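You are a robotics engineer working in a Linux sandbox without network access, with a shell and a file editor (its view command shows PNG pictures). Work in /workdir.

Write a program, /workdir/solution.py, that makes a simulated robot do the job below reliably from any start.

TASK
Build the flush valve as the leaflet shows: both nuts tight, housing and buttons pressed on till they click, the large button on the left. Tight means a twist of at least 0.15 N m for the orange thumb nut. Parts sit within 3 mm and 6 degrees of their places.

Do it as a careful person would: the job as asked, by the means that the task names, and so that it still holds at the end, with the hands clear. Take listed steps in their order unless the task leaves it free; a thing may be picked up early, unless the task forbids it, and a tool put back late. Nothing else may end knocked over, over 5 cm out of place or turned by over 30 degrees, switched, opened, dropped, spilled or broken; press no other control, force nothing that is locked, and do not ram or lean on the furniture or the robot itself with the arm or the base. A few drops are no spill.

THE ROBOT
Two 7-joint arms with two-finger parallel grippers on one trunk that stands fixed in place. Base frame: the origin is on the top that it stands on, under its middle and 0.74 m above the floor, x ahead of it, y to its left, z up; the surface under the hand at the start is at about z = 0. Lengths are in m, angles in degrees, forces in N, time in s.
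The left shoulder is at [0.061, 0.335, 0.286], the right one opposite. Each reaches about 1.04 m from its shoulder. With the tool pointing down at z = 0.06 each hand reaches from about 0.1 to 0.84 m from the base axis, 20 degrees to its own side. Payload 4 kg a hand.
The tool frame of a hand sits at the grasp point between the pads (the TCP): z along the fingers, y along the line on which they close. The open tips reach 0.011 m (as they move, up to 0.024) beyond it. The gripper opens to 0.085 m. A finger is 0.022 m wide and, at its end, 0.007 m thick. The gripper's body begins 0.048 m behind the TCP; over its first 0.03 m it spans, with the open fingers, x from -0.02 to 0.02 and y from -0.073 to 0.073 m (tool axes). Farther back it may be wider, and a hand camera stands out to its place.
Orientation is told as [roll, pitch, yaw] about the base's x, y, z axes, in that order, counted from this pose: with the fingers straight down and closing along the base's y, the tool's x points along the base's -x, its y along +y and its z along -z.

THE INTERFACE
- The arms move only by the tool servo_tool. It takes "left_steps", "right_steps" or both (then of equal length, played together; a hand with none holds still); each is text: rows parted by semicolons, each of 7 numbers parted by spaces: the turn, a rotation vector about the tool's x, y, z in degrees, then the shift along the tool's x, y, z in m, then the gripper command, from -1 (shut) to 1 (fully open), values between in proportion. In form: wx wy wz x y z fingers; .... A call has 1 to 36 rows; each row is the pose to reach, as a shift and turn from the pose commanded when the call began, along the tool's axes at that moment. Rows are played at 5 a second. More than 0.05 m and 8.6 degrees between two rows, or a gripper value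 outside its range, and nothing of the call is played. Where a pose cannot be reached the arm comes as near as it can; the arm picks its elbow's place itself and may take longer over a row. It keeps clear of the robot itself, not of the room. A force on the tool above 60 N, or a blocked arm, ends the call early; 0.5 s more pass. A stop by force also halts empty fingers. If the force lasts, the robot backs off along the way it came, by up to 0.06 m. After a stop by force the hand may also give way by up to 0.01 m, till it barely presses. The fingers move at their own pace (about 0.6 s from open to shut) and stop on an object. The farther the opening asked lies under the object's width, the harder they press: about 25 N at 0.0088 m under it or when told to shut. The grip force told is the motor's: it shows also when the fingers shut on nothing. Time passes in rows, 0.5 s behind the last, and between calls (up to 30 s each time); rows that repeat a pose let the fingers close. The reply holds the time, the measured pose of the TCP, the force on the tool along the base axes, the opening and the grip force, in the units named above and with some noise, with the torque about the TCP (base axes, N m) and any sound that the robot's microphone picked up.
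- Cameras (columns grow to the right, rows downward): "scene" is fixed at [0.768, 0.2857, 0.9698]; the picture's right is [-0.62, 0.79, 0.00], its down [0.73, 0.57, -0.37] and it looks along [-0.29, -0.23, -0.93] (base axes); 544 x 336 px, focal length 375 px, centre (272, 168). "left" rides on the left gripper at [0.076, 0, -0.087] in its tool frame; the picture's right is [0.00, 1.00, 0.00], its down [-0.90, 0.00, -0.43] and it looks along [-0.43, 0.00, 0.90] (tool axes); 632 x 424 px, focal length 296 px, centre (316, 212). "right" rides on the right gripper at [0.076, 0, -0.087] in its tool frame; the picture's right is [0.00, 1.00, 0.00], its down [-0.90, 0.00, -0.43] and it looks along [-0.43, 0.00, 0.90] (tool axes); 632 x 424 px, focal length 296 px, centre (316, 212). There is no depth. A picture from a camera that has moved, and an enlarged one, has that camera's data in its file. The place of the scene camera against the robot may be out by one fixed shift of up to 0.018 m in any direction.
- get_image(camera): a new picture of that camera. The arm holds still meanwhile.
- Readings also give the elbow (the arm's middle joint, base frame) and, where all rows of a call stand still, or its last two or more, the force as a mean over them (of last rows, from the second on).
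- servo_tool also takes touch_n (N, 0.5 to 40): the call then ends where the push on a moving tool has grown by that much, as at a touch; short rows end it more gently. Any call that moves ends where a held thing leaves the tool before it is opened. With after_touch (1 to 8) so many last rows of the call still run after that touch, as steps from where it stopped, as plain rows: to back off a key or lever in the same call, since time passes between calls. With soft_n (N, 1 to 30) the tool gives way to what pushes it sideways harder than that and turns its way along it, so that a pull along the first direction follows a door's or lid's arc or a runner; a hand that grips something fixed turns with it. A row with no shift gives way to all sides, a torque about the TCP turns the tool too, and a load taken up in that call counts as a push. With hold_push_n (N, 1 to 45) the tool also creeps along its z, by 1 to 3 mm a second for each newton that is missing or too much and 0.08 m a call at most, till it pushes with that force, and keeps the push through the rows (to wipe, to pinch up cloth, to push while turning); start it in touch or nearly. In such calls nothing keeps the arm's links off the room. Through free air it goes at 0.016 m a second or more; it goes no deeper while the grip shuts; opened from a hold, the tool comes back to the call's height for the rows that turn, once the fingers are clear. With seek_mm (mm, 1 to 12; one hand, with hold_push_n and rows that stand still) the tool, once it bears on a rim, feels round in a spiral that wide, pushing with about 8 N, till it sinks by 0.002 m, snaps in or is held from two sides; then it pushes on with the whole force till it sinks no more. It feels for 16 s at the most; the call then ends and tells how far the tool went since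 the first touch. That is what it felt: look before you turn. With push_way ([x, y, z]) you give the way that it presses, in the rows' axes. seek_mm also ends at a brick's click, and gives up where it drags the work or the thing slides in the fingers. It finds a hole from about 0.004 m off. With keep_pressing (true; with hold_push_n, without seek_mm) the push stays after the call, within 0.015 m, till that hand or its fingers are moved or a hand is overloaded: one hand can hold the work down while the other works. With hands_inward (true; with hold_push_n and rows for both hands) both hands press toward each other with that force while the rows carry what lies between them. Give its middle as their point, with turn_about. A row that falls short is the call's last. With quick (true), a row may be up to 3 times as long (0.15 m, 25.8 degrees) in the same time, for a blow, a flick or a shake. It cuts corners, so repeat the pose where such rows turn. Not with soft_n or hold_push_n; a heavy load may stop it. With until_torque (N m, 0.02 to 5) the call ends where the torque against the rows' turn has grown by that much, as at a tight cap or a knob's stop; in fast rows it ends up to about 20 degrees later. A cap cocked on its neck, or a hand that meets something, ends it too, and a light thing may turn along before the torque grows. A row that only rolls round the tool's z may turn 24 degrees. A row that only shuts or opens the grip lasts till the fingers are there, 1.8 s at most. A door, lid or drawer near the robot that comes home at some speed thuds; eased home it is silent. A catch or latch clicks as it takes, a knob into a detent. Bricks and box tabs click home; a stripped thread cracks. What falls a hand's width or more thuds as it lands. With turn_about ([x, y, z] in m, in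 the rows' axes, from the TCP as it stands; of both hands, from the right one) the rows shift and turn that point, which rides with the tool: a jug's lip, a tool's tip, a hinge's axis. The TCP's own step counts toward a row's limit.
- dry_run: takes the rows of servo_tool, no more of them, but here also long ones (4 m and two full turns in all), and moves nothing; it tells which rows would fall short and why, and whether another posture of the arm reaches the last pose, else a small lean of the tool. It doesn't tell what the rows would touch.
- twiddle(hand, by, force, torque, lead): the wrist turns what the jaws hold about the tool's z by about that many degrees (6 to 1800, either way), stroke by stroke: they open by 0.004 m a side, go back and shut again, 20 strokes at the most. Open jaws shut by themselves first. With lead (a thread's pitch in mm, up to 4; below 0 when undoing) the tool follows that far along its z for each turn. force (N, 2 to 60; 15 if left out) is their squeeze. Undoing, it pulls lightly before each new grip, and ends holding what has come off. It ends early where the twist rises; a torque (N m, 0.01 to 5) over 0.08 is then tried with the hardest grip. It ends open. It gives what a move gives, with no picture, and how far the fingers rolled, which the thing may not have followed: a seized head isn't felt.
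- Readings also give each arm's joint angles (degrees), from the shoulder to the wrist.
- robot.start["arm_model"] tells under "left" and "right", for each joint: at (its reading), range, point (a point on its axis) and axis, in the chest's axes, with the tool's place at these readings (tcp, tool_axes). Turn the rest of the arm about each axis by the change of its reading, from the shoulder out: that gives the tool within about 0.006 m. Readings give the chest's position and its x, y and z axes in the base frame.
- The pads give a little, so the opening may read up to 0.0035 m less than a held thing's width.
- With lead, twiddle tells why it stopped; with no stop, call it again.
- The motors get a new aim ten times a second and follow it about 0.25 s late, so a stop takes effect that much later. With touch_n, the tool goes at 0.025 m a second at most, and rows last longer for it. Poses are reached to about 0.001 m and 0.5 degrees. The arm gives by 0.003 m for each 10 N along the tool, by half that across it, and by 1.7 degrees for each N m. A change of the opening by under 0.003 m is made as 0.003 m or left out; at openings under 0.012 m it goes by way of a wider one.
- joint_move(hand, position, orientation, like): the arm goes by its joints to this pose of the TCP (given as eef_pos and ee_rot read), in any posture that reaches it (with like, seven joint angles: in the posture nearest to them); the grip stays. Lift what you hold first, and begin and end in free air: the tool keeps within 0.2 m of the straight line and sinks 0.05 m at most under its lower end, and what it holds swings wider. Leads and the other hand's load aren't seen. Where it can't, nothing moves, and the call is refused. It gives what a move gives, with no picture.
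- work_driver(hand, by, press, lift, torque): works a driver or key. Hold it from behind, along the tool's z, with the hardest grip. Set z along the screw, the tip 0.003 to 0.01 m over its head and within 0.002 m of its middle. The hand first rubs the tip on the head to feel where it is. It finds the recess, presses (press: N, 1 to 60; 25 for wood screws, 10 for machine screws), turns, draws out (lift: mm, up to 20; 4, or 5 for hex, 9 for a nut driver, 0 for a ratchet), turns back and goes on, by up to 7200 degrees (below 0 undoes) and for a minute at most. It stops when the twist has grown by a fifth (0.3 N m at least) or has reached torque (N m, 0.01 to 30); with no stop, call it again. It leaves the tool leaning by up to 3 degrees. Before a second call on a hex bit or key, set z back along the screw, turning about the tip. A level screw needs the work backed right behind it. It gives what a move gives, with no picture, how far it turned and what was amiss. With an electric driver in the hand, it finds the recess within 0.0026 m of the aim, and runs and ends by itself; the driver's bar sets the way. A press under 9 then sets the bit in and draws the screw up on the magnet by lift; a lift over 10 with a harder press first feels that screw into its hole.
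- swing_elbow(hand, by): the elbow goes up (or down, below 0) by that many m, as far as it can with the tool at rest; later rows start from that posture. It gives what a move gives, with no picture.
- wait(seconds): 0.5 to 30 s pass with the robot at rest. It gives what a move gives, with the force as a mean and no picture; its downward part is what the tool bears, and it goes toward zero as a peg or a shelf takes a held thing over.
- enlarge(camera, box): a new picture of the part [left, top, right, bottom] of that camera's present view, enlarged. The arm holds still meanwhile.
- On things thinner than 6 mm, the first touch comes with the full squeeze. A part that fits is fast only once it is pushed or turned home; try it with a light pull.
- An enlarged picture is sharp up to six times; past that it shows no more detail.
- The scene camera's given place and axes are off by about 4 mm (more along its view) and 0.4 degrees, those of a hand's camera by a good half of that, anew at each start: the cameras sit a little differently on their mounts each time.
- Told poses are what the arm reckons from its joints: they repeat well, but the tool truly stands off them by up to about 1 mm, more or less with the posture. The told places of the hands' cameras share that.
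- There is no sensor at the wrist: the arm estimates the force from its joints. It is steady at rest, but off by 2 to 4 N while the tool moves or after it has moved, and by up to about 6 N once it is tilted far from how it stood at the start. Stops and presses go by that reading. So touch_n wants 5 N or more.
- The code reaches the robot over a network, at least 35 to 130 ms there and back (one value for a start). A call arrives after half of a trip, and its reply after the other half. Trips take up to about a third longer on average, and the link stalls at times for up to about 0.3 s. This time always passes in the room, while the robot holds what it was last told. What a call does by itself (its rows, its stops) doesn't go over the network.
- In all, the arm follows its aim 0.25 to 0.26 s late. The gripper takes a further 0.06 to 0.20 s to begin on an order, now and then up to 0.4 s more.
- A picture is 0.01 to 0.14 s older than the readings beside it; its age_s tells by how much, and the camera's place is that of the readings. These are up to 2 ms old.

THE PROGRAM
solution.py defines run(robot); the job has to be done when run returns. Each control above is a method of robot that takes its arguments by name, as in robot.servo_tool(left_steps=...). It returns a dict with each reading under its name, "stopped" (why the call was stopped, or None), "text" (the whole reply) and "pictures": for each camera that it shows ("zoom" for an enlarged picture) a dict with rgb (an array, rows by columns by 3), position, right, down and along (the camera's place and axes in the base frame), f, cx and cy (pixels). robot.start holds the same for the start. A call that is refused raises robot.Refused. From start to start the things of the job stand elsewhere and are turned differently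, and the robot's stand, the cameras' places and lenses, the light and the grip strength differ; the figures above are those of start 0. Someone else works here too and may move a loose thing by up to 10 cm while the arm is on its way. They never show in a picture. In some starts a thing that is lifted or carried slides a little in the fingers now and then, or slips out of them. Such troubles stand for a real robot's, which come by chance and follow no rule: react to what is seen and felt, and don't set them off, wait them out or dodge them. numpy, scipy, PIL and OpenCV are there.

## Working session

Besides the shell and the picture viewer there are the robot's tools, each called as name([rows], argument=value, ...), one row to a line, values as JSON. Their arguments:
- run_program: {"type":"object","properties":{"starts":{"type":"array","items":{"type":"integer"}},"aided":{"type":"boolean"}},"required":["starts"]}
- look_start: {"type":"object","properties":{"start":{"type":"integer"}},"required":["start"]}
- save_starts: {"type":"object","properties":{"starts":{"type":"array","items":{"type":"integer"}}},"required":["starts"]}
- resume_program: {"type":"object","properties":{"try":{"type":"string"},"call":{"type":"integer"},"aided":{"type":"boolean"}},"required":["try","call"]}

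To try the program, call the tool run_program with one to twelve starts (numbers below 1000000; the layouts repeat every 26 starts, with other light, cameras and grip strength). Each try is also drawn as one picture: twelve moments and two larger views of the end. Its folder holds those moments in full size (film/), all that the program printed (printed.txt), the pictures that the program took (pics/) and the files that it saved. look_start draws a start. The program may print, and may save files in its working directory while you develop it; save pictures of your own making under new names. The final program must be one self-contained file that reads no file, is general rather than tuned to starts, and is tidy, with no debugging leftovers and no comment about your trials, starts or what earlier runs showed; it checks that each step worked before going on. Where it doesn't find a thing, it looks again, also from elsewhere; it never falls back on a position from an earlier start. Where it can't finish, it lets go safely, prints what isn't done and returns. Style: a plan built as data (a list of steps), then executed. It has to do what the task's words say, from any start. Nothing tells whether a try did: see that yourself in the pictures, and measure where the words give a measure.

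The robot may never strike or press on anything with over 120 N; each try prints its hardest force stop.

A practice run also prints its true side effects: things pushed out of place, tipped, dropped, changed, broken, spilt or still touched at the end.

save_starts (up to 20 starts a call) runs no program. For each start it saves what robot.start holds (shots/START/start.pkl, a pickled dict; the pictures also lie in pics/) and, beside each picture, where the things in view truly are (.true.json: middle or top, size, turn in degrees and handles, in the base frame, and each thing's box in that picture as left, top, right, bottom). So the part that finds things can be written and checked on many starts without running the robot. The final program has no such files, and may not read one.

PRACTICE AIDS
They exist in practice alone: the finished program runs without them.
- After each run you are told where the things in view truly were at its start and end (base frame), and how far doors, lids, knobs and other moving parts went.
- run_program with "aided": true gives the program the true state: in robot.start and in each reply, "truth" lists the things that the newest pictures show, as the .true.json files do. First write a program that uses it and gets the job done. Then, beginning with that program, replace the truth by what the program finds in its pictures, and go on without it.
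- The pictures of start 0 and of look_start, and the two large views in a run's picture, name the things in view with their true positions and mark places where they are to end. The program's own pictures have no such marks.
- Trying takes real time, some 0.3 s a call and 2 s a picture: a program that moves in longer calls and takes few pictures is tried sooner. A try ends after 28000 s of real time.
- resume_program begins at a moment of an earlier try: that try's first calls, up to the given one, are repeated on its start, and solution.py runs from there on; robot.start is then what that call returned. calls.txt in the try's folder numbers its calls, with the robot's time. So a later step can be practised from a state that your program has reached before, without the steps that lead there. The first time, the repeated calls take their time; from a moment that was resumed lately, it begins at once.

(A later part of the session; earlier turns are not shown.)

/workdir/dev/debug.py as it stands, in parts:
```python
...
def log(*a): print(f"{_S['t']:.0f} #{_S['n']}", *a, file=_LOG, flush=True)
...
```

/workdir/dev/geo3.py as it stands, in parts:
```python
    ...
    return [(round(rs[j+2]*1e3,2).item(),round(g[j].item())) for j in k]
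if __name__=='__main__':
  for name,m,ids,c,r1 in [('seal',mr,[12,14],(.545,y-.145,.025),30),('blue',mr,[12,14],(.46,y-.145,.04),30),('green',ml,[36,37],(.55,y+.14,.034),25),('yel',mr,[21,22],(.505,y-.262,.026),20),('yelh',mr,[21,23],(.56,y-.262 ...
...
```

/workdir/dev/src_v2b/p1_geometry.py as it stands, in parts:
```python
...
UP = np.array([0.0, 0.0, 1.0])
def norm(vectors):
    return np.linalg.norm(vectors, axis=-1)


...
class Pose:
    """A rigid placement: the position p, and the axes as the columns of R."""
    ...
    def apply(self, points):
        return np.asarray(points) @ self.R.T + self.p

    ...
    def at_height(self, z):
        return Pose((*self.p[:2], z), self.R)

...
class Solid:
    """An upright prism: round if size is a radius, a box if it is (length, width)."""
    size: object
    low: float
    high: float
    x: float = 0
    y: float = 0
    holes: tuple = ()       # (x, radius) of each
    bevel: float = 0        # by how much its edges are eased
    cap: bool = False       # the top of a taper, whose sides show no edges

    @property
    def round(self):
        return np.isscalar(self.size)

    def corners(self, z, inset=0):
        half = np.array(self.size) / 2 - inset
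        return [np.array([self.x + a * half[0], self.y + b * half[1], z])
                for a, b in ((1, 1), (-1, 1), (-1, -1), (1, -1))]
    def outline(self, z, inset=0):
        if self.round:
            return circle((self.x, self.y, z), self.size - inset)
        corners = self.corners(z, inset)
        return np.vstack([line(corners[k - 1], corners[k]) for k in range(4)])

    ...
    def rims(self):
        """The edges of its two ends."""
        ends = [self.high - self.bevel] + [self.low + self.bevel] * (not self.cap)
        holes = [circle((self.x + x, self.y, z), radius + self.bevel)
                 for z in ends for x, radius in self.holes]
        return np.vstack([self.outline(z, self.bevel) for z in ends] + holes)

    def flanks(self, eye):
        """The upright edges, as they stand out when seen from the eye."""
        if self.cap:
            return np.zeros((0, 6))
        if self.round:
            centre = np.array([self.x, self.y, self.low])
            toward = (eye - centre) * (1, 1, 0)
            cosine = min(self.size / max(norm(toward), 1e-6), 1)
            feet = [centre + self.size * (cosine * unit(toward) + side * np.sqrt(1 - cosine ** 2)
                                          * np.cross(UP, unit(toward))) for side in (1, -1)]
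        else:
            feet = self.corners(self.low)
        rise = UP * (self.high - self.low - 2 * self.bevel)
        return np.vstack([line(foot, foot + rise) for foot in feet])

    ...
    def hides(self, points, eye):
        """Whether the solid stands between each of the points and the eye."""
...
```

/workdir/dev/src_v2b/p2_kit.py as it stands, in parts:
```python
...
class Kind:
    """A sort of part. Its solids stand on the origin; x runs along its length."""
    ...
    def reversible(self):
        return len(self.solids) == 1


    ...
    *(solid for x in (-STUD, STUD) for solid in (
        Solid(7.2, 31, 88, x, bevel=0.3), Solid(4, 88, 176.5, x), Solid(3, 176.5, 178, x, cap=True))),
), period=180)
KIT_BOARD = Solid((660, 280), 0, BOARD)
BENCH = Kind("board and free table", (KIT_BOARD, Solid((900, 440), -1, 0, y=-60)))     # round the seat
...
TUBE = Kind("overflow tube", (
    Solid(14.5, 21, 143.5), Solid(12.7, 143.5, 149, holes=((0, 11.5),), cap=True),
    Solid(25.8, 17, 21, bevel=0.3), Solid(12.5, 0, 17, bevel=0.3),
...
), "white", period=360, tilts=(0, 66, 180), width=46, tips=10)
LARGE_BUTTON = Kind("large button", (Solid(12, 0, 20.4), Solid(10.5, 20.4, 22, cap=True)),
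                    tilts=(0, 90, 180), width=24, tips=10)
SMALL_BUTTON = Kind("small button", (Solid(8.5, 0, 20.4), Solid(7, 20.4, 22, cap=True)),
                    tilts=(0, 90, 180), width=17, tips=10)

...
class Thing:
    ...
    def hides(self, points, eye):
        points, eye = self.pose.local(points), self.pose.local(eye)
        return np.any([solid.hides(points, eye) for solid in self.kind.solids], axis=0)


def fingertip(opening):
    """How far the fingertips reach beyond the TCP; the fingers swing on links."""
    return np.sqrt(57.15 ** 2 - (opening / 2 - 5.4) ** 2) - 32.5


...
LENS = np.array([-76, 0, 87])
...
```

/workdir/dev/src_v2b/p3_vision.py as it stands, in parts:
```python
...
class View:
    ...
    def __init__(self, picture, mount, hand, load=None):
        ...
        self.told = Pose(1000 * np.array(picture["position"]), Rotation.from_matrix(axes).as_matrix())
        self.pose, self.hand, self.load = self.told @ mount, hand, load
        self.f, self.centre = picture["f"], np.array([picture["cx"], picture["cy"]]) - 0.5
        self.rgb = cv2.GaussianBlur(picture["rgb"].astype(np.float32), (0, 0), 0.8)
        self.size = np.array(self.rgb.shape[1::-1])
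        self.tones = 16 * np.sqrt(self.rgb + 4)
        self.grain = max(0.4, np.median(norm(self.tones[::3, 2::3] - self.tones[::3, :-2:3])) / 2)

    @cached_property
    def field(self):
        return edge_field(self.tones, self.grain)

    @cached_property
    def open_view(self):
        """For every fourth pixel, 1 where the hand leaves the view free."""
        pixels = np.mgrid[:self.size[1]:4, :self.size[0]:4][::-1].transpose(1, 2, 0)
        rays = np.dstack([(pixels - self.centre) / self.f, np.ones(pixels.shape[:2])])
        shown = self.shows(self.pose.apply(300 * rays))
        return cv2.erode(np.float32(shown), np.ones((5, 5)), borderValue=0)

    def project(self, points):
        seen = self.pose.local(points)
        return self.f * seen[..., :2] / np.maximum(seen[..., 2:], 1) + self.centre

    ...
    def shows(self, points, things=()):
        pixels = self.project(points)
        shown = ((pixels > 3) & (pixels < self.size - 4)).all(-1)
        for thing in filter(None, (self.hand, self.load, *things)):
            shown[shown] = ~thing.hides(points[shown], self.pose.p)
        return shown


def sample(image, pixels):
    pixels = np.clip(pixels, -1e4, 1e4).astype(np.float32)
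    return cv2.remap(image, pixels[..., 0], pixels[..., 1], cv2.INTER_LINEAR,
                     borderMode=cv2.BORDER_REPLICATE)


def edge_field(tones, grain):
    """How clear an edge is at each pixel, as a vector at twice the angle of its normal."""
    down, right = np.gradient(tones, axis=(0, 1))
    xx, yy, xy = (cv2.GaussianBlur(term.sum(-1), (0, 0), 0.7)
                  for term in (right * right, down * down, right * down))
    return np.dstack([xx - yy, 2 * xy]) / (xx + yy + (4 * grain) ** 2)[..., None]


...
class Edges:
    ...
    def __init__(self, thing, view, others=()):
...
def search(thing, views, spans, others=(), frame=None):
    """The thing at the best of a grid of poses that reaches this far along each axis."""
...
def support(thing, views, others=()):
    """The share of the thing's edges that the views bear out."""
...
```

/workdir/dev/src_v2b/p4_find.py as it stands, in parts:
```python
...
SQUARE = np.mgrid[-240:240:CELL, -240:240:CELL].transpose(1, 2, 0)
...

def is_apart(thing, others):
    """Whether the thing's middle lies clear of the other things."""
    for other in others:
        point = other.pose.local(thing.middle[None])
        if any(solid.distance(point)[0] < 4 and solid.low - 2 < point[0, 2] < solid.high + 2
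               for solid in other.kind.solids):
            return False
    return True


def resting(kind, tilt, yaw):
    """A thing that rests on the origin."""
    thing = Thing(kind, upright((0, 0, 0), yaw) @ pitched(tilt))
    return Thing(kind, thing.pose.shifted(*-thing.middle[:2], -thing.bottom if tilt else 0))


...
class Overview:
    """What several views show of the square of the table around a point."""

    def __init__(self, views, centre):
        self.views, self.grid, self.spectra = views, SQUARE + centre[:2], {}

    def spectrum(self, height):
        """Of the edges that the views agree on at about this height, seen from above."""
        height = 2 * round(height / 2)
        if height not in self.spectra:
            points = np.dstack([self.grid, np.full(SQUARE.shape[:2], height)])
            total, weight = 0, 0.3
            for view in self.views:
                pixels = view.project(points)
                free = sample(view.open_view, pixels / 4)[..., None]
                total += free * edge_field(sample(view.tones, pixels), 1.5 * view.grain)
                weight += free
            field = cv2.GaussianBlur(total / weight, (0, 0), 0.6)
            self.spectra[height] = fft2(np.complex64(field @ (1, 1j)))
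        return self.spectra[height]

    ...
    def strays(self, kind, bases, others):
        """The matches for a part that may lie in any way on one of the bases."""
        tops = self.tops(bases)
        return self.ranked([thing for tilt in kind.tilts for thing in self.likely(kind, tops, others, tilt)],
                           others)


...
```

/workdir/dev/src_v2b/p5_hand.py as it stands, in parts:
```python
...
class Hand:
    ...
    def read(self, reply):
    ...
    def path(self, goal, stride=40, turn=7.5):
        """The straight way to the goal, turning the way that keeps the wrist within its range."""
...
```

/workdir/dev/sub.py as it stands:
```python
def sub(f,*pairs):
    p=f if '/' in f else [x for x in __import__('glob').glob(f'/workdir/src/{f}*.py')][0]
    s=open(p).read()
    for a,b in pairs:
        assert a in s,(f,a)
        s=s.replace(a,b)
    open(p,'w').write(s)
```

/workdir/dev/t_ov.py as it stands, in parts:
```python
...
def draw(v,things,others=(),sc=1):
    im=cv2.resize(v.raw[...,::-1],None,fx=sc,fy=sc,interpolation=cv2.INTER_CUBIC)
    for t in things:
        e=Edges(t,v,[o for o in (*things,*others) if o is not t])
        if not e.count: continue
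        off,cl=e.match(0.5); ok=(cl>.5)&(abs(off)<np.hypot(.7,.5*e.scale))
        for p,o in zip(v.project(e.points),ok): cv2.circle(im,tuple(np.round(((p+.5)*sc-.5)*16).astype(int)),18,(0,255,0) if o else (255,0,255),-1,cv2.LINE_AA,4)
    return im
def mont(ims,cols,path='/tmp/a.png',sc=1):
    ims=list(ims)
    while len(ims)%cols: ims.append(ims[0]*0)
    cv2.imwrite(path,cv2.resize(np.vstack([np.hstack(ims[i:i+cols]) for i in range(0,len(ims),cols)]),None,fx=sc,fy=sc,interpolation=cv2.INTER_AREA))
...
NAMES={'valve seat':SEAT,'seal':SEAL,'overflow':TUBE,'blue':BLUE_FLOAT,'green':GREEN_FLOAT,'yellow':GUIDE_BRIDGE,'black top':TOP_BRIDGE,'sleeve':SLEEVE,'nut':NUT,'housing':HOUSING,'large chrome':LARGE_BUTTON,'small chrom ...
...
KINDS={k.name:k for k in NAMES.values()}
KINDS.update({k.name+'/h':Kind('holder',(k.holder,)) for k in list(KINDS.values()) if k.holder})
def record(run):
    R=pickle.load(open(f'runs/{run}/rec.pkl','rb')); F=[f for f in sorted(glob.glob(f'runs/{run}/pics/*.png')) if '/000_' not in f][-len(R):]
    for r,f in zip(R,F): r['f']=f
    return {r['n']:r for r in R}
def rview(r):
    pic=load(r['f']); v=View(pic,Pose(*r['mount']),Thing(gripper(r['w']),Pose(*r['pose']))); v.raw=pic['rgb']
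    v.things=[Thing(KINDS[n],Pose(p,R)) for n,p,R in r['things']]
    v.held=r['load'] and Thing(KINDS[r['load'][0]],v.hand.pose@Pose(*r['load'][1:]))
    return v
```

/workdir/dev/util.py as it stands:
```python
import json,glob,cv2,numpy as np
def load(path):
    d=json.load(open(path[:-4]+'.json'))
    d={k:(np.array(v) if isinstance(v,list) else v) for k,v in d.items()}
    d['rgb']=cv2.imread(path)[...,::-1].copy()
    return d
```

View /tmp/a.png

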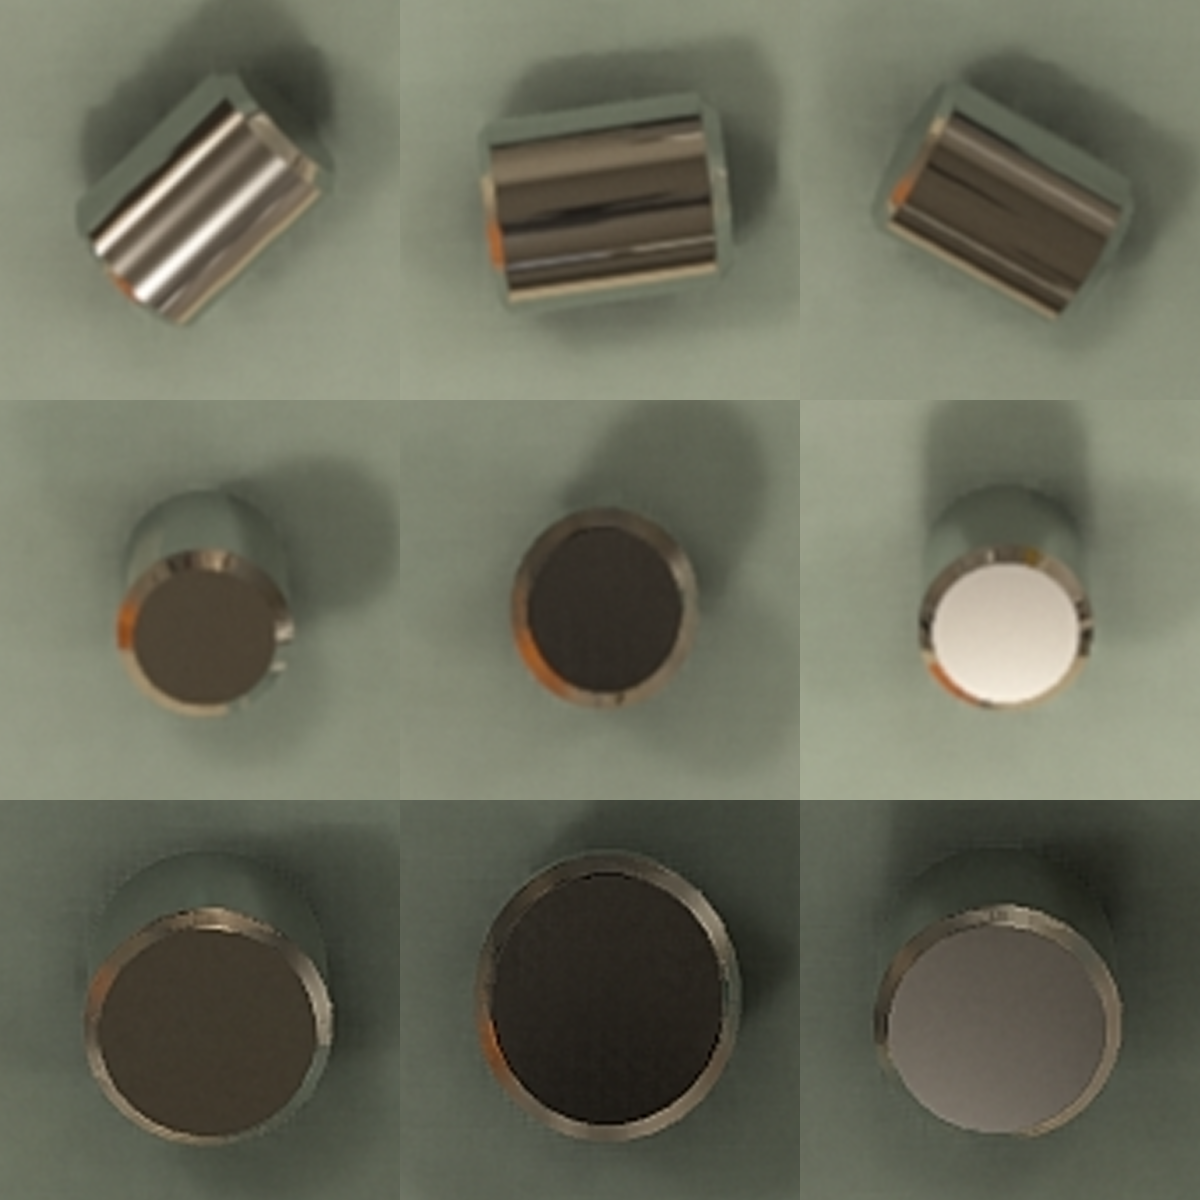

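```bash
cd /workdir; cat > /tmp/t.py <<'E'
exec(open('dev/t_hunt.py').read().split("if __name__")[0])
ims=[]
def ortho(v,pose,z,mm=60,n=480):
    g=np.mgrid[-mm:mm:n*1j,-mm:mm:n*1j][::-1].transpose(1,2,0)
    P=pose.at_height(z).apply(np.dstack([g,np.zeros((n,n))]))
    im=sample(v.raw[...,::-1].copy(),v.project(P)).copy()
    for k in range(0,n,n//12): im[k,::4]=255; im[::4,k]=255
    return im
R=record('029_start79'); ns=sorted(R)
T=rview(R[ns[-1]]).things
H=[t for t in T if t.kind.name=='holder']; print([(t.kind.solids[0].size,t.pose.p) for t in H])
for t in H:
    best=None
    for k in ns[60:]:
        r=R[k]; p=Pose(*r['pose']).apply(LENS); d=norm((p-t.pose.p)[:2])
        if abs(r['pose'][0][2]-300)<4 and (best is None or d<best[0]): best=d,k
    v=rview(R[best[1]]); print(best)
    ims.append(ortho(v,t.pose,10+t.kind.height))
mont(ims,3,'/tmp/a.png')
E
python3 /tmp/t.py
```

```text
[(26, array([ 544.57, -180.44,   10.  ])), (17.5, array([ 374.58, -180.53,   10.  ])), ((80, 30), array([ 504.55, -297.24,   10.  ])), (13.5, array([ 374.63, -260.31,   10.  ])), (13.5, array([ 374.76, -325.29,   10.  ])), ((80, 30), array([504.6 , 239.01,  10.  ]))]
(np.float64(30.179292555370463), 587)
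(np.float64(95.06101732467934), 615)
(np.float64(59.249509544682944), 591)
(np.float64(65.92290773409601), 690)
(np.float64(80.64843078146508), 589)
(np.float64(46.645546301060364), 550)
```

View /tmp/a.png

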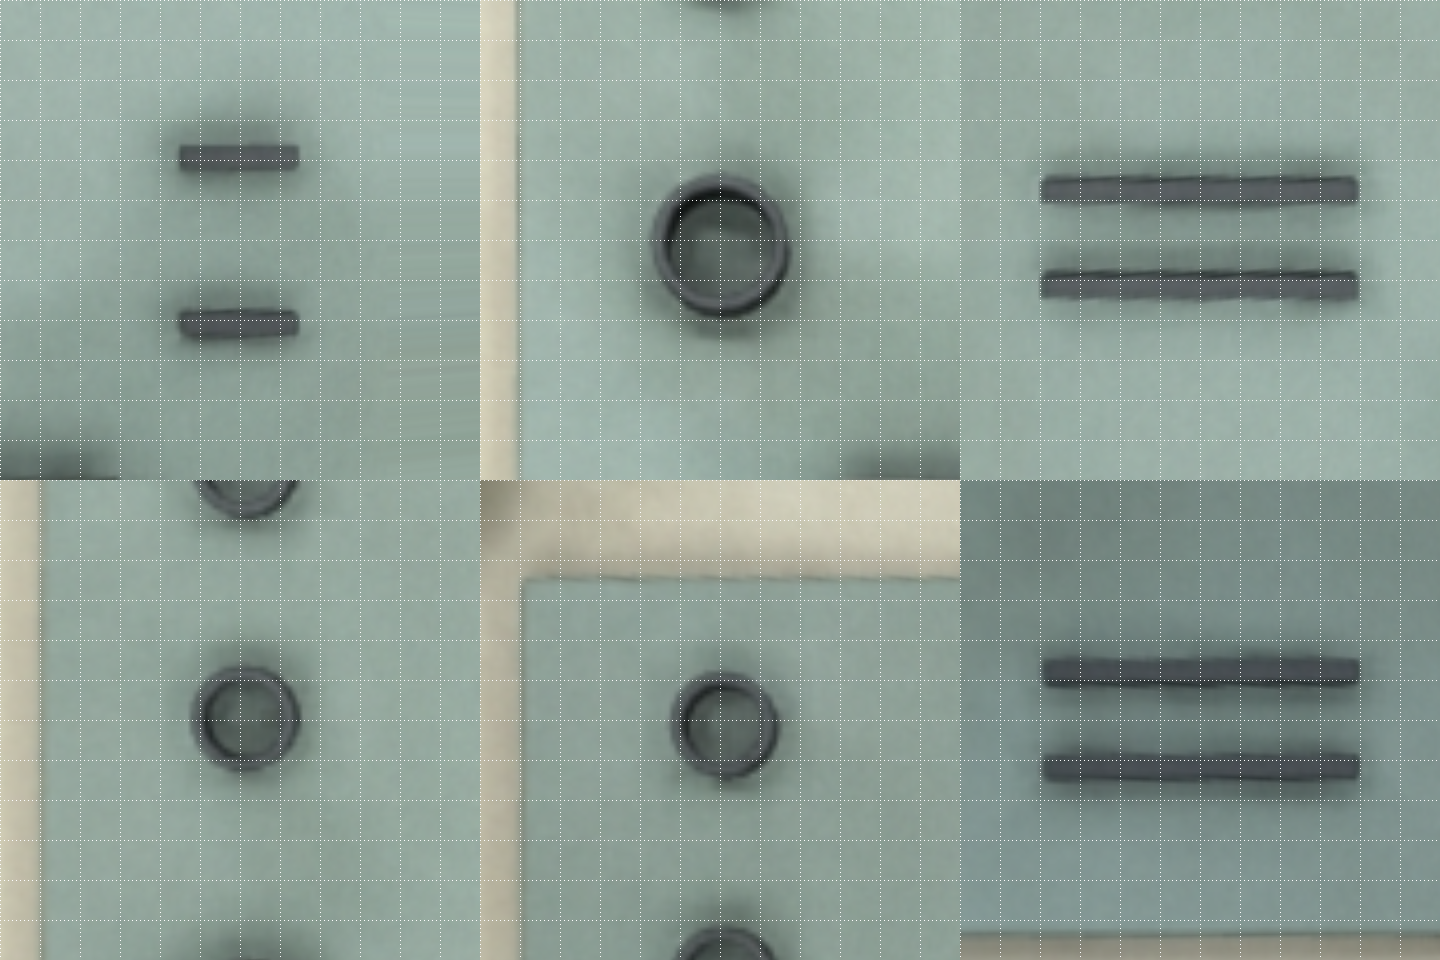

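```bash
cd /workdir; cat > /tmp/t.py <<'E'
exec(open('dev/t_hunt.py').read().split("if __name__")[0])
R=record('029_start79'); ns=sorted(R); 
T=rview(R[ns[20]]).things
ims=[]
mount=R[ns[5]]['mount']
for k in ns[1:4]:
    R[k]['mount']=mount; v=rview(R[k]); 
    ims.append(draw(v,[T[0]],(),1.2))
R=record('029_start78'); 
v=rview(R[817]); ims.append(cv2.resize(v.raw[...,::-1],None,fx=1.2,fy=1.2))
mont(ims,2,'/tmp/a.png')
E
python3 /tmp/t.py
```

```text
(no output)
```

View /tmp/a.png

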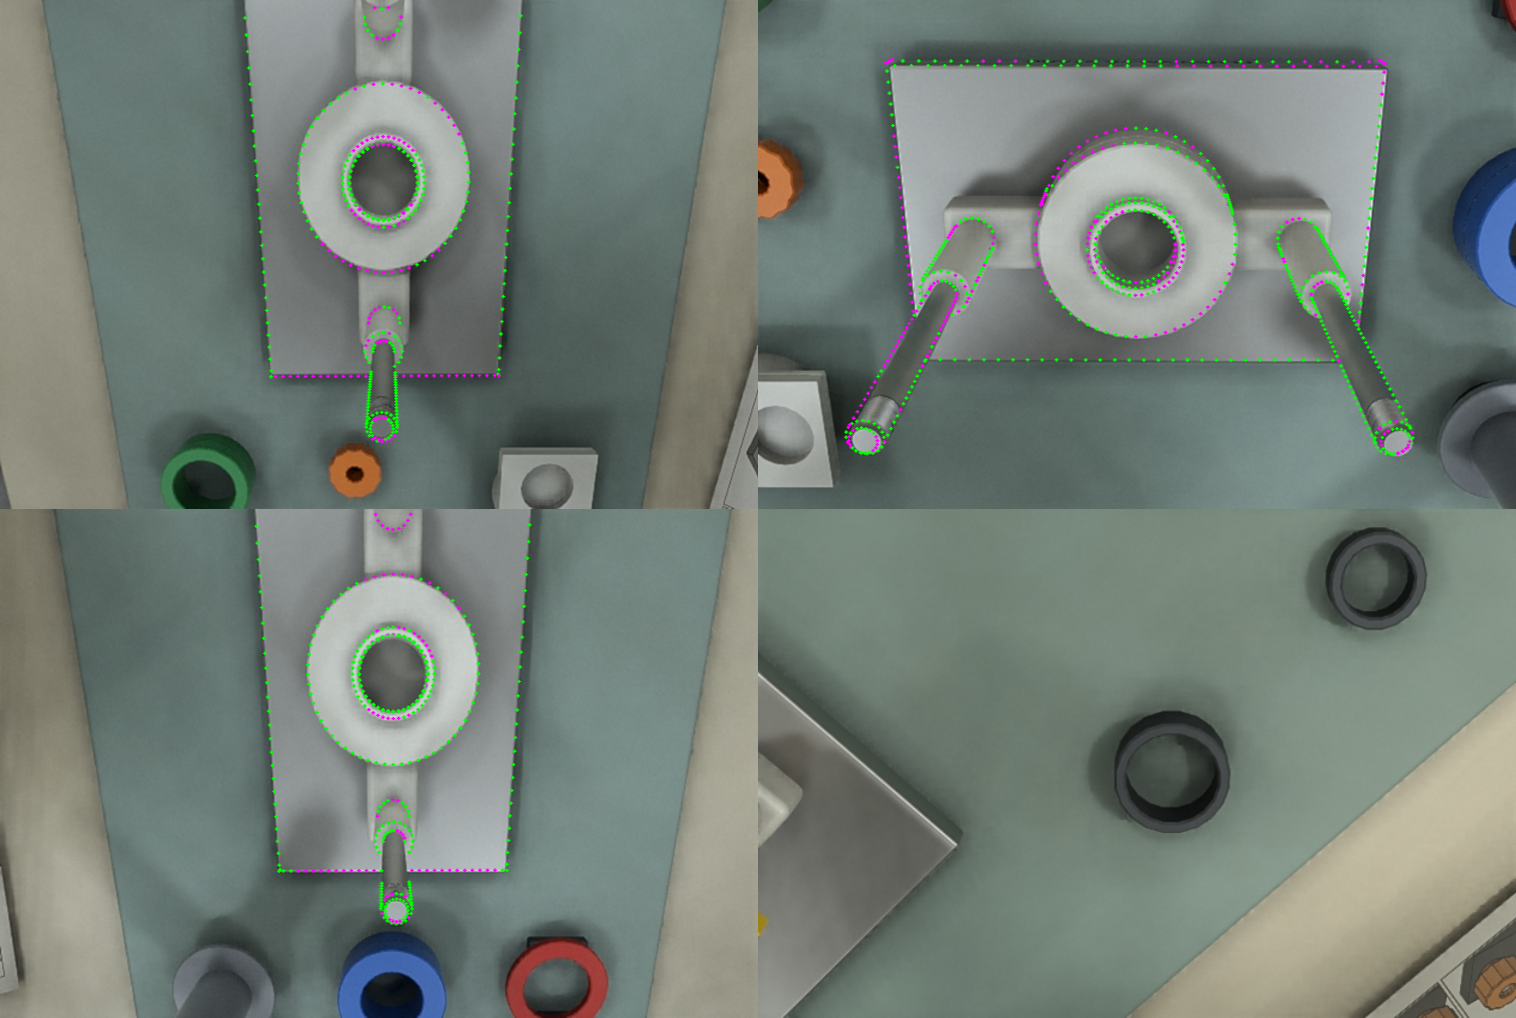

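```bash
cd /workdir; cat > /tmp/e.py <<'E'
import sys; sys.path.insert(0,'dev')
from sub import sub
sub('p1',
('''    cap: bool = False       # the top of a taper, whose sides show no edges
''','''    core: bool = False      # one whose ends are the flats of another's tapered ends
'''),
('''        ends = [self.high - self.bevel] + [self.low + self.bevel] * (not self.cap)
''','''        ends = self.high - self.bevel, self.low + self.bevel
'''),
("        if self.cap:\n","        if self.core:\n"),
('''    def flanks(self, eye):''','''    @cached_property
    def flesh(self):
        """Points a little way under its surface."""
        depth = min(3, (self.high - self.low) / 2)
        heights = np.linspace(self.low + depth, self.high - depth, 3)
        return np.vstack([self.outline(z, 2.5)[::2, :3] for z in heights])

    def flanks(self, eye):'''))
sub('p2',
("Solid(3, 176.5, 178, x, cap=True)","Solid(3, 170, 178, x, core=True)"),
("Solid(12.7, 143.5, 149, holes=((0, 11.5),), cap=True)","Solid(12.7, 135, 149, holes=((0, 11.5),), core=True)"),
('''(Solid(12, 0, 20.4), Solid(10.5, 20.4, 22, cap=True)),
                    tilts=(0, 90, 180),''','''(Solid(12, 1.6, 20.4), Solid(10.5, 0, 22, core=True)),
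                    tilts=(0, 90),'''),
('''(Solid(8.5, 0, 20.4), Solid(7, 20.4, 22, cap=True)),
                    tilts=(0, 90, 180),''','''(Solid(8.5, 1.6, 20.4), Solid(7, 0, 22, core=True)),
                    tilts=(0, 90),'''),
('''        return len(self.solids) == 1
''','''        return np.allclose([solid.low + solid.high for solid in self.solids], self.height)
'''),
('''KIT_BOARD = ''','''WEB = Kind("web between the seat's posts", (Solid((132, 20), 13.2, 31),))
KIT_BOARD = '''),
('''        return np.any([solid.hides(points, eye) for solid in self.kind.solids], axis=0)
''','''        return np.any([solid.hides(points, eye) for solid in self.kind.solids], axis=0)

    def share_within(self, other):
        """How much of it lies inside the other thing."""
        flesh = self.pose.apply(np.vstack([solid.flesh for solid in self.kind.solids]))
        return other.hides(flesh, flesh + 0.01).mean()
'''))
s=open('src/p3_vision.py').read()
a=s.index('    @cached_property\n    def open_view'); b=s.index('    def project(')
open('src/p3_vision.py','w').write(s[:a]+s[b:])
s=open('src/p4_find.py').read()
a=s.index('def is_apart'); b=s.index('def resting')
open('src/p4_find.py','w').write(s[:a]+'''def is_apart(thing, others):
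    return all(max(thing.share_within(other), other.share_within(thing)) < 0.15 for other in others)


'''+s[b:])
sub('p4',
('''    def __init__(self, views, centre):
        self.views, self.grid, self.spectra = views, SQUARE + centre[:2], {}
''','''    def __init__(self, views, centre, known=()):
        self.views, self.grid, self.known, self.spectra = views, SQUARE + centre[:2], known, {}
'''),
('''                pixels = view.project(points)
                free = sample(view.open_view, pixels / 4)[..., None]
                total += free * edge_field(sample(view.tones, pixels), 1.5 * view.grain)
''','''                shown = np.float32(view.shows(points[2::4, 2::4] + 3 * UP, self.known))
                free = cv2.resize(cv2.erode(shown, np.ones((3, 3))), SQUARE.shape[:2])[..., None]
                total += free * edge_field(sample(view.tones, view.project(points)), 1.5 * view.grain)
'''))
E
python3 /tmp/e.py; cat dev/t_margin.py; cat dev/t_ins.py | head -40
```

```text
import re,glob,sys,collections
import numpy as np
D=collections.defaultdict(list)
for f in sorted(sum((glob.glob(f'runs/{a}*/log.txt') for a in sys.argv[1:]),[])):
    L=open(f).read().split('\n'); stage=None; k=0
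    for i,l in enumerate(L):
        if ' chose ' in l: k=0; stage='hold'
        if ' grip ' in l or ' ! ' in l: stage=None
        m=re.search(r'see (.*) (True|False) (\S+) at',l)
        if m and stage=='hold': k+=1; D[m.group(1),f'hold{k}'].append(float(m.group(3)))
        m=re.search(r'inspect (.*?) (\[.*|None)',l)
        if m:
            j=i-2; sc=[]
            while ' see ' in L[j]: sc.append(float(re.search(r'(True|False) (\S+)',L[j]).group(2))); j-=1
            D[m.group(1),'insp'].append(max(sc,default=0))
        m=re.search(r'seat (True|False) (\S+) \[',l)
        if m: D['seat','follow'].append(float(m.group(2)))
for k in sorted(D): print(k,len(D[k]),np.sort(D[k])[:5],f'med {np.median(D[k]):.2f}')
exec(open('dev/t_ov.py').read())
import re
for f in ('p5_hand','p6_plan','p7_job'): exec(open(f'src/{f}.py').read())
for run in sys.argv[1:]:
    R=record(run); ns=sorted(R)
    for l in open(f'runs/{run}/log.txt'):
        m=re.match(r'\d+ #(\d+)   inspect ([a-z ]+) ',l)
        if not m: continue
        n=int(m[1]); i=ns.index(n); V=[rview(R[k]) for k in ns[i-1:i+1]]; T=V[0].things
        j=Job.__new__(Job); j.seat=T[0]; kind=KINDS[m[2].strip()]
        nf=1
        while nf<len(T) and norm((T[nf].pose.p-T[0].pose.p)[:2])<60 and T[nf].pose.p[2]>30: nf+=1
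        j.fitted=dict(zip(PLAN,T[1:nf])); st=PLAN[nf-1]
        if st.kind is not kind: print('skip',kind.name); continue
        G=[Thing(st.kind,j.place(st,h)) for h in np.arange(st.home,st.entry+8,13)]; t0=time.time()
        plain=refine(search(G[0],V,(3,3,4,0,0,0),T),V,(2,2,3,1,1,2*bool(kind.period)),T)
        fits=[plain]+[polish(g,V,T) for g in G]
        print(run[-2:],kind.name[:12].ljust(12),f'{time.time()-t0:.1f}s',' | '.join(f'{support(f,V,T):.2f}{"" if has_hue(f,V,T) else "x"} {f.pose.p[2]-10-st.home:.0f} {f.pose.tilt:.0f}' for f in fits))
```

```bash
cd /workdir; cat > dev/t_hunt.py <<'E'
exec(open('dev/t_ov.py').read())
import re
def context(V):
    T=V[0].things; P=[t for t in T if t.kind.name!='holder']
    if not any(t.kind is WEB for t in P): P.append(Thing(WEB,T[0].pose))
    return P,[t for t in T if t.kind.name=='holder'],Thing(BENCH,T[0].pose.at_height(0))
def triple(R,n,k=3):
    ns=sorted(R); i=ns.index(n); return [rview(R[m]) for m in ns[i-k+1:i+1]],[u for m in ns[i-k+1:i+1] for u in R[m]['truth']]
def true_of(U,kind,P):
    U={tuple(u['centre']):u for u in U if any(k is kind and a in u['name'] for a,k in NAMES.items())}
    return [u for u in U.values() if all(norm(p.middle-1e3*np.array(u['centre']))>8 for p in P if p.kind is kind)]
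def hunt(run,n,kind,place=None):
    R=record(run); V,U=triple(R,n); P,H,B=context(V); U=true_of(U,kind,P)
    place=V[1].pose.p-(30,0,0); t0=time.time(); O=Overview(V,place,P)
    out=[O.strays(kind,bases,P+[B]) for bases in ([B],P+H)]
    def d(s): return min([norm(s.middle-1e3*np.array(u['centre'])) for u in U],default=999)
    inside=[u for u in U if abs(1e3*np.array(u['centre'])-place)[:2].max()<220]
    print(run,n,kind.name,f'{time.time()-t0:.0f}s',[(*map(int,np.round(1e3*np.array(u['centre']))),u['tilt']) for u in inside][:1],' || '.join(' '.join(f"{'*'*int(d(s)<12)}{support(s,V,P):.2f}@{s.pose.tilt:.0f}" for s in S[:4]) for S in out),flush=True)
    return V,out
def hunts(run):
    R=record(run); ns=sorted(R); L=open(f'runs/{run}/log.txt').read().split('\n')
    for i in range(2,len(ns)):
        if ns[i]>34 and all(abs(R[k]['pose'][0][2]-300)<4 for k in ns[i-2:i+1]) and (not abs(R[ns[i-3]]['pose'][0][2]-300)<4 or any(f'#{ns[i]} ' in l for l in L)):
            l=next((l for l in L if f'#{ns[i]} ' in l and ' see ' in l),None)
            if l: yield ns[i],KINDS[re.search(r'see (.*) (True|False)',l).group(1)]
if __name__=='__main__':
    for a in sys.argv[1:]:
        if ',' in a: r,n,k=a.split(','); hunt(r,int(n),KINDS[k])
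        else:
            for n,k in list(hunts(a))[:9]: hunt(a,n,k)
E
sed -i "s/^KINDS.update/KINDS[WEB.name]=WEB\nKINDS.update/" dev/t_ov.py
export OMP_NUM_THREADS=1; (timeout 560 python3 dev/t_hunt.py 029_start76 029_start77 029_start78 029_start85 > /tmp/h1.txt 2>&1 & timeout 560 python3 dev/t_hunt.py 029_start79 029_start80 029_start81 029_start83 029_start84 > /tmp/h2.txt 2>&1; wait); cat /tmp/h1.txt /tmp/h2.txt
```

```text
029_start76 116 large float 19s [(447, -140, 33, 19)] *0.37@0 || 
029_start76 230 spacer sleeve 43s [(371, -125, 18, 90)] *0.64@90 0.31@90 || 0.33@72
029_start76 546 small button 31s [(375, 251, 21, 0)] *0.62@0 0.35@90 || 0.33@90 0.30@90
029_start76 689 small button 24s [(429, 27, 35, 0)]  || 0.36@0 0.29@90
029_start76 704 small button 30s [(429, 27, 35, 0)] 0.38@90 0.31@90 || 
029_start76 722 small button 30s [(429, 27, 35, 0)]  || *0.40@0 0.28@90
029_start76 740 small button 31s [(429, 27, 35, 0)] 0.33@90 0.32@90 0.31@90 || 
029_start76 766 small button 28s [] 0.40@90 0.32@90 || 0.36@0 0.29@90
029_start76 784 small button 31s [] 0.33@90 || 0.28@90
029_start77 140 guide bridge 15s [(511, -161, 23, 7)] *0.43@0 || 
029_start77 165 guide bridge 10s [(483, -200, 14, 0)] *0.70@0 || 
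029_start77 224 spacer sleeve 40s [(379, -274, 41, 37)] *0.71@36 0.34@36 || 0.35@36 *0.30@72
029_start77 344 top bridge 39s [(509, 203, 26, 12)] *0.49@0 || 
029_start77 412 thumb nut 28s [(465, 110, 18, 180)] *0.69@180 || 0.35@0
029_start77 495 thumb nut 20s [(632, 174, 8, 180)] *0.72@180 || 
029_start77 578 thumb nut 13s [(548, 263, 21, 39)] *0.40@0 || 
029_start77 590 thumb nut 27s [(548, 263, 21, 39)]  || 0.30@0
029_start77 644 thumb nut 29s [(548, 263, 21, 39)] *0.29@180 || 0.32@0
029_start78 302 thumb nut 17s [(446, 227, 18, 180)] 0.50@0 || 0.58@0
029_start78 471 button housing 27s [(400, 138, 33, 29)]  || 
029_start79 441 small button 23s [(375, 251, 21, 0)] *0.63@0 0.28@90 || 0.33@90 0.32@90 0.31@90
029_start79 466 small button 14s [(340, 205, 21, 0)] *0.53@0 0.32@90 || 0.33@90
029_start79 497 small button 27s [(392, -40, 18, 90)] *0.29@90 || 
029_start79 515 small button 27s [(392, -40, 18, 90)] 0.29@90 0.27@90 || 0.31@90 0.29@90
029_start79 540 small button 27s [] 0.35@90 0.34@90 0.31@90 0.31@90 || 0.31@0
029_start79 554 small button 28s []  || 0.29@0
029_start79 572 small button 28s [] 0.34@90 0.27@90 || 0.30@0
029_start79 591 small button 29s [] 0.37@90 0.31@90 *0.30@90 || 0.41@90 0.28@0
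029_start79 617 small button 28s [(392, -40, 18, 90)] *0.31@90 || 0.36@90 0.32@0 0.30@0
029_start80 298 thumb nut 31s [(443, 74, 18, 0)] *0.68@0 || 0.35@0
029_start81 195 spacer sleeve 49s [(430, -169, 18, 90)] *0.81@90 0.30@90 || 0.41@72 0.36@90 0.30@36 0.29@90
029_start81 503 small button 25s [(375, 251, 21, 0)] *0.59@0 || 0.44@90 0.38@90 0.37@90 0.34@90
029_start81 544 small button 25s [(370, 237, 19, 90)]  || 0.48@0 0.45@0 0.30@90
029_start81 562 small button 28s [(370, 237, 19, 90)]  || 0.29@90 0.28@0
029_start83 58 seal 11s [(501, -136, 22, 20)]  || 
029_start83 244 spacer sleeve 43s [(397, -209, 40, 0)] *0.57@0 || 0.38@90
029_start83 405 thumb nut 31s [(457, 113, 18, 180)] *0.71@180 || 0.31@0
029_start83 612 large button 23s [(379, 94, 21, 0)] *0.54@0 || 0.31@0 0.30@90
029_start84 257 top bridge 43s [(481, 194, 30, 24)] *0.28@0 || 
```

```bash
cd /workdir; cat > /tmp/t.py <<'E'
exec(open('dev/t_hunt.py').read().split("if __name__")[0])
import cProfile,pstats
ims=[]
for run,n,k in (('029_start79',591,'small button'),('029_start81',544,'small button'),('029_start76',740,'small button'),('029_start78',302,'thumb nut')):
    pr=cProfile.Profile(); pr.enable()
    V,out=hunt(run,n,KINDS[k]); pr.disable()
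    print([[s.middle for s in S] for S in out])
    ims.append(draw(V[1],out[0]+out[1],(),1.2))
pstats.Stats(pr).sort_stats('cumtime').print_stats(14)
mont(ims,2,'/tmp/a.png')
E
OMP_NUM_THREADS=1 python3 /tmp/t.py | cut -c1-400
```

```text
029_start79 591 small button 31s [] 0.37@90 0.31@90 *0.30@90 || 0.41@90 0.28@0
[[array([ 377.54, -261.74,   18.5 ]), array([ 380.24, -178.06,   18.5 ]), array([398.2 , -48.98,  18.5 ])], [array([464.07, -99.29, 198.5 ]), array([ 383.52, -260.78,   35.  ])]]
029_start81 544 small button 28s [(370, 237, 19, 90)]  || 0.48@0 0.45@0 0.30@90
[[], [array([433.16, -23.86, 213.  ]), array([461.42,  -4.55, 213.  ]), array([461.27,  26.98, 198.5 ])]]
029_start76 740 small button 30s [(429, 27, 35, 0)] 0.33@90 0.32@90 0.31@90 || 
[[array([681.16,  31.22,   8.5 ]), array([681.34,  51.27,   8.5 ]), array([681.28, -57.18,   8.5 ])], []]
029_start78 302 thumb nut 16s [(446, 227, 18, 180)] 0.50@0 || 0.58@0
[[array([474.87, 196.93,  18.  ])], [array([475.01, 248.52,  34.  ])]]
         2632395 function calls (2631560 primitive calls) in 15.909 seconds

   Ordered by: cumulative time
   List reduced from 362 to 14 due to restriction <14>

   ncalls  tottime  percall  cumtime  percall filename:lineno(function)
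        1    0.000    0.000   15.909   15.909 <string>:12(hunt)
        2    0.000    0.000   15.780    7.890 <string>:135(strays)
        6    0.002    0.000   15.038    2.506 <string>:116(likely)
      186    0.396    0.002   11.166    0.060 <string>:100(guesses)
      797    0.130    0.000    9.891    0.012 {built-in method builtins.sum}
     2640    0.305    0.000    9.761    0.004 <string>:108(<genexpr>)
     1980    0.497    0.000    9.456    0.005 <string>:75(spectrum)
    16504    0.136    0.000    8.342    0.001 <string>:108(hides)
    39082    2.553    0.000    7.799    0.000 <string>:184(hides)
      702    0.257    0.000    6.868    0.010 <string>:30(shows)
   262516    3.454    0.000    3.454    0.000 {method 'reduce' of 'numpy.ufunc' objects}
      218    0.346    0.002    2.375    0.011 <string>:44(edge_field)
      183    0.001    0.000    2.002    0.011 <string>:45(is_apart)
      725    0.002    0.000    2.002    0.003 {built-in method builtins.all}
```

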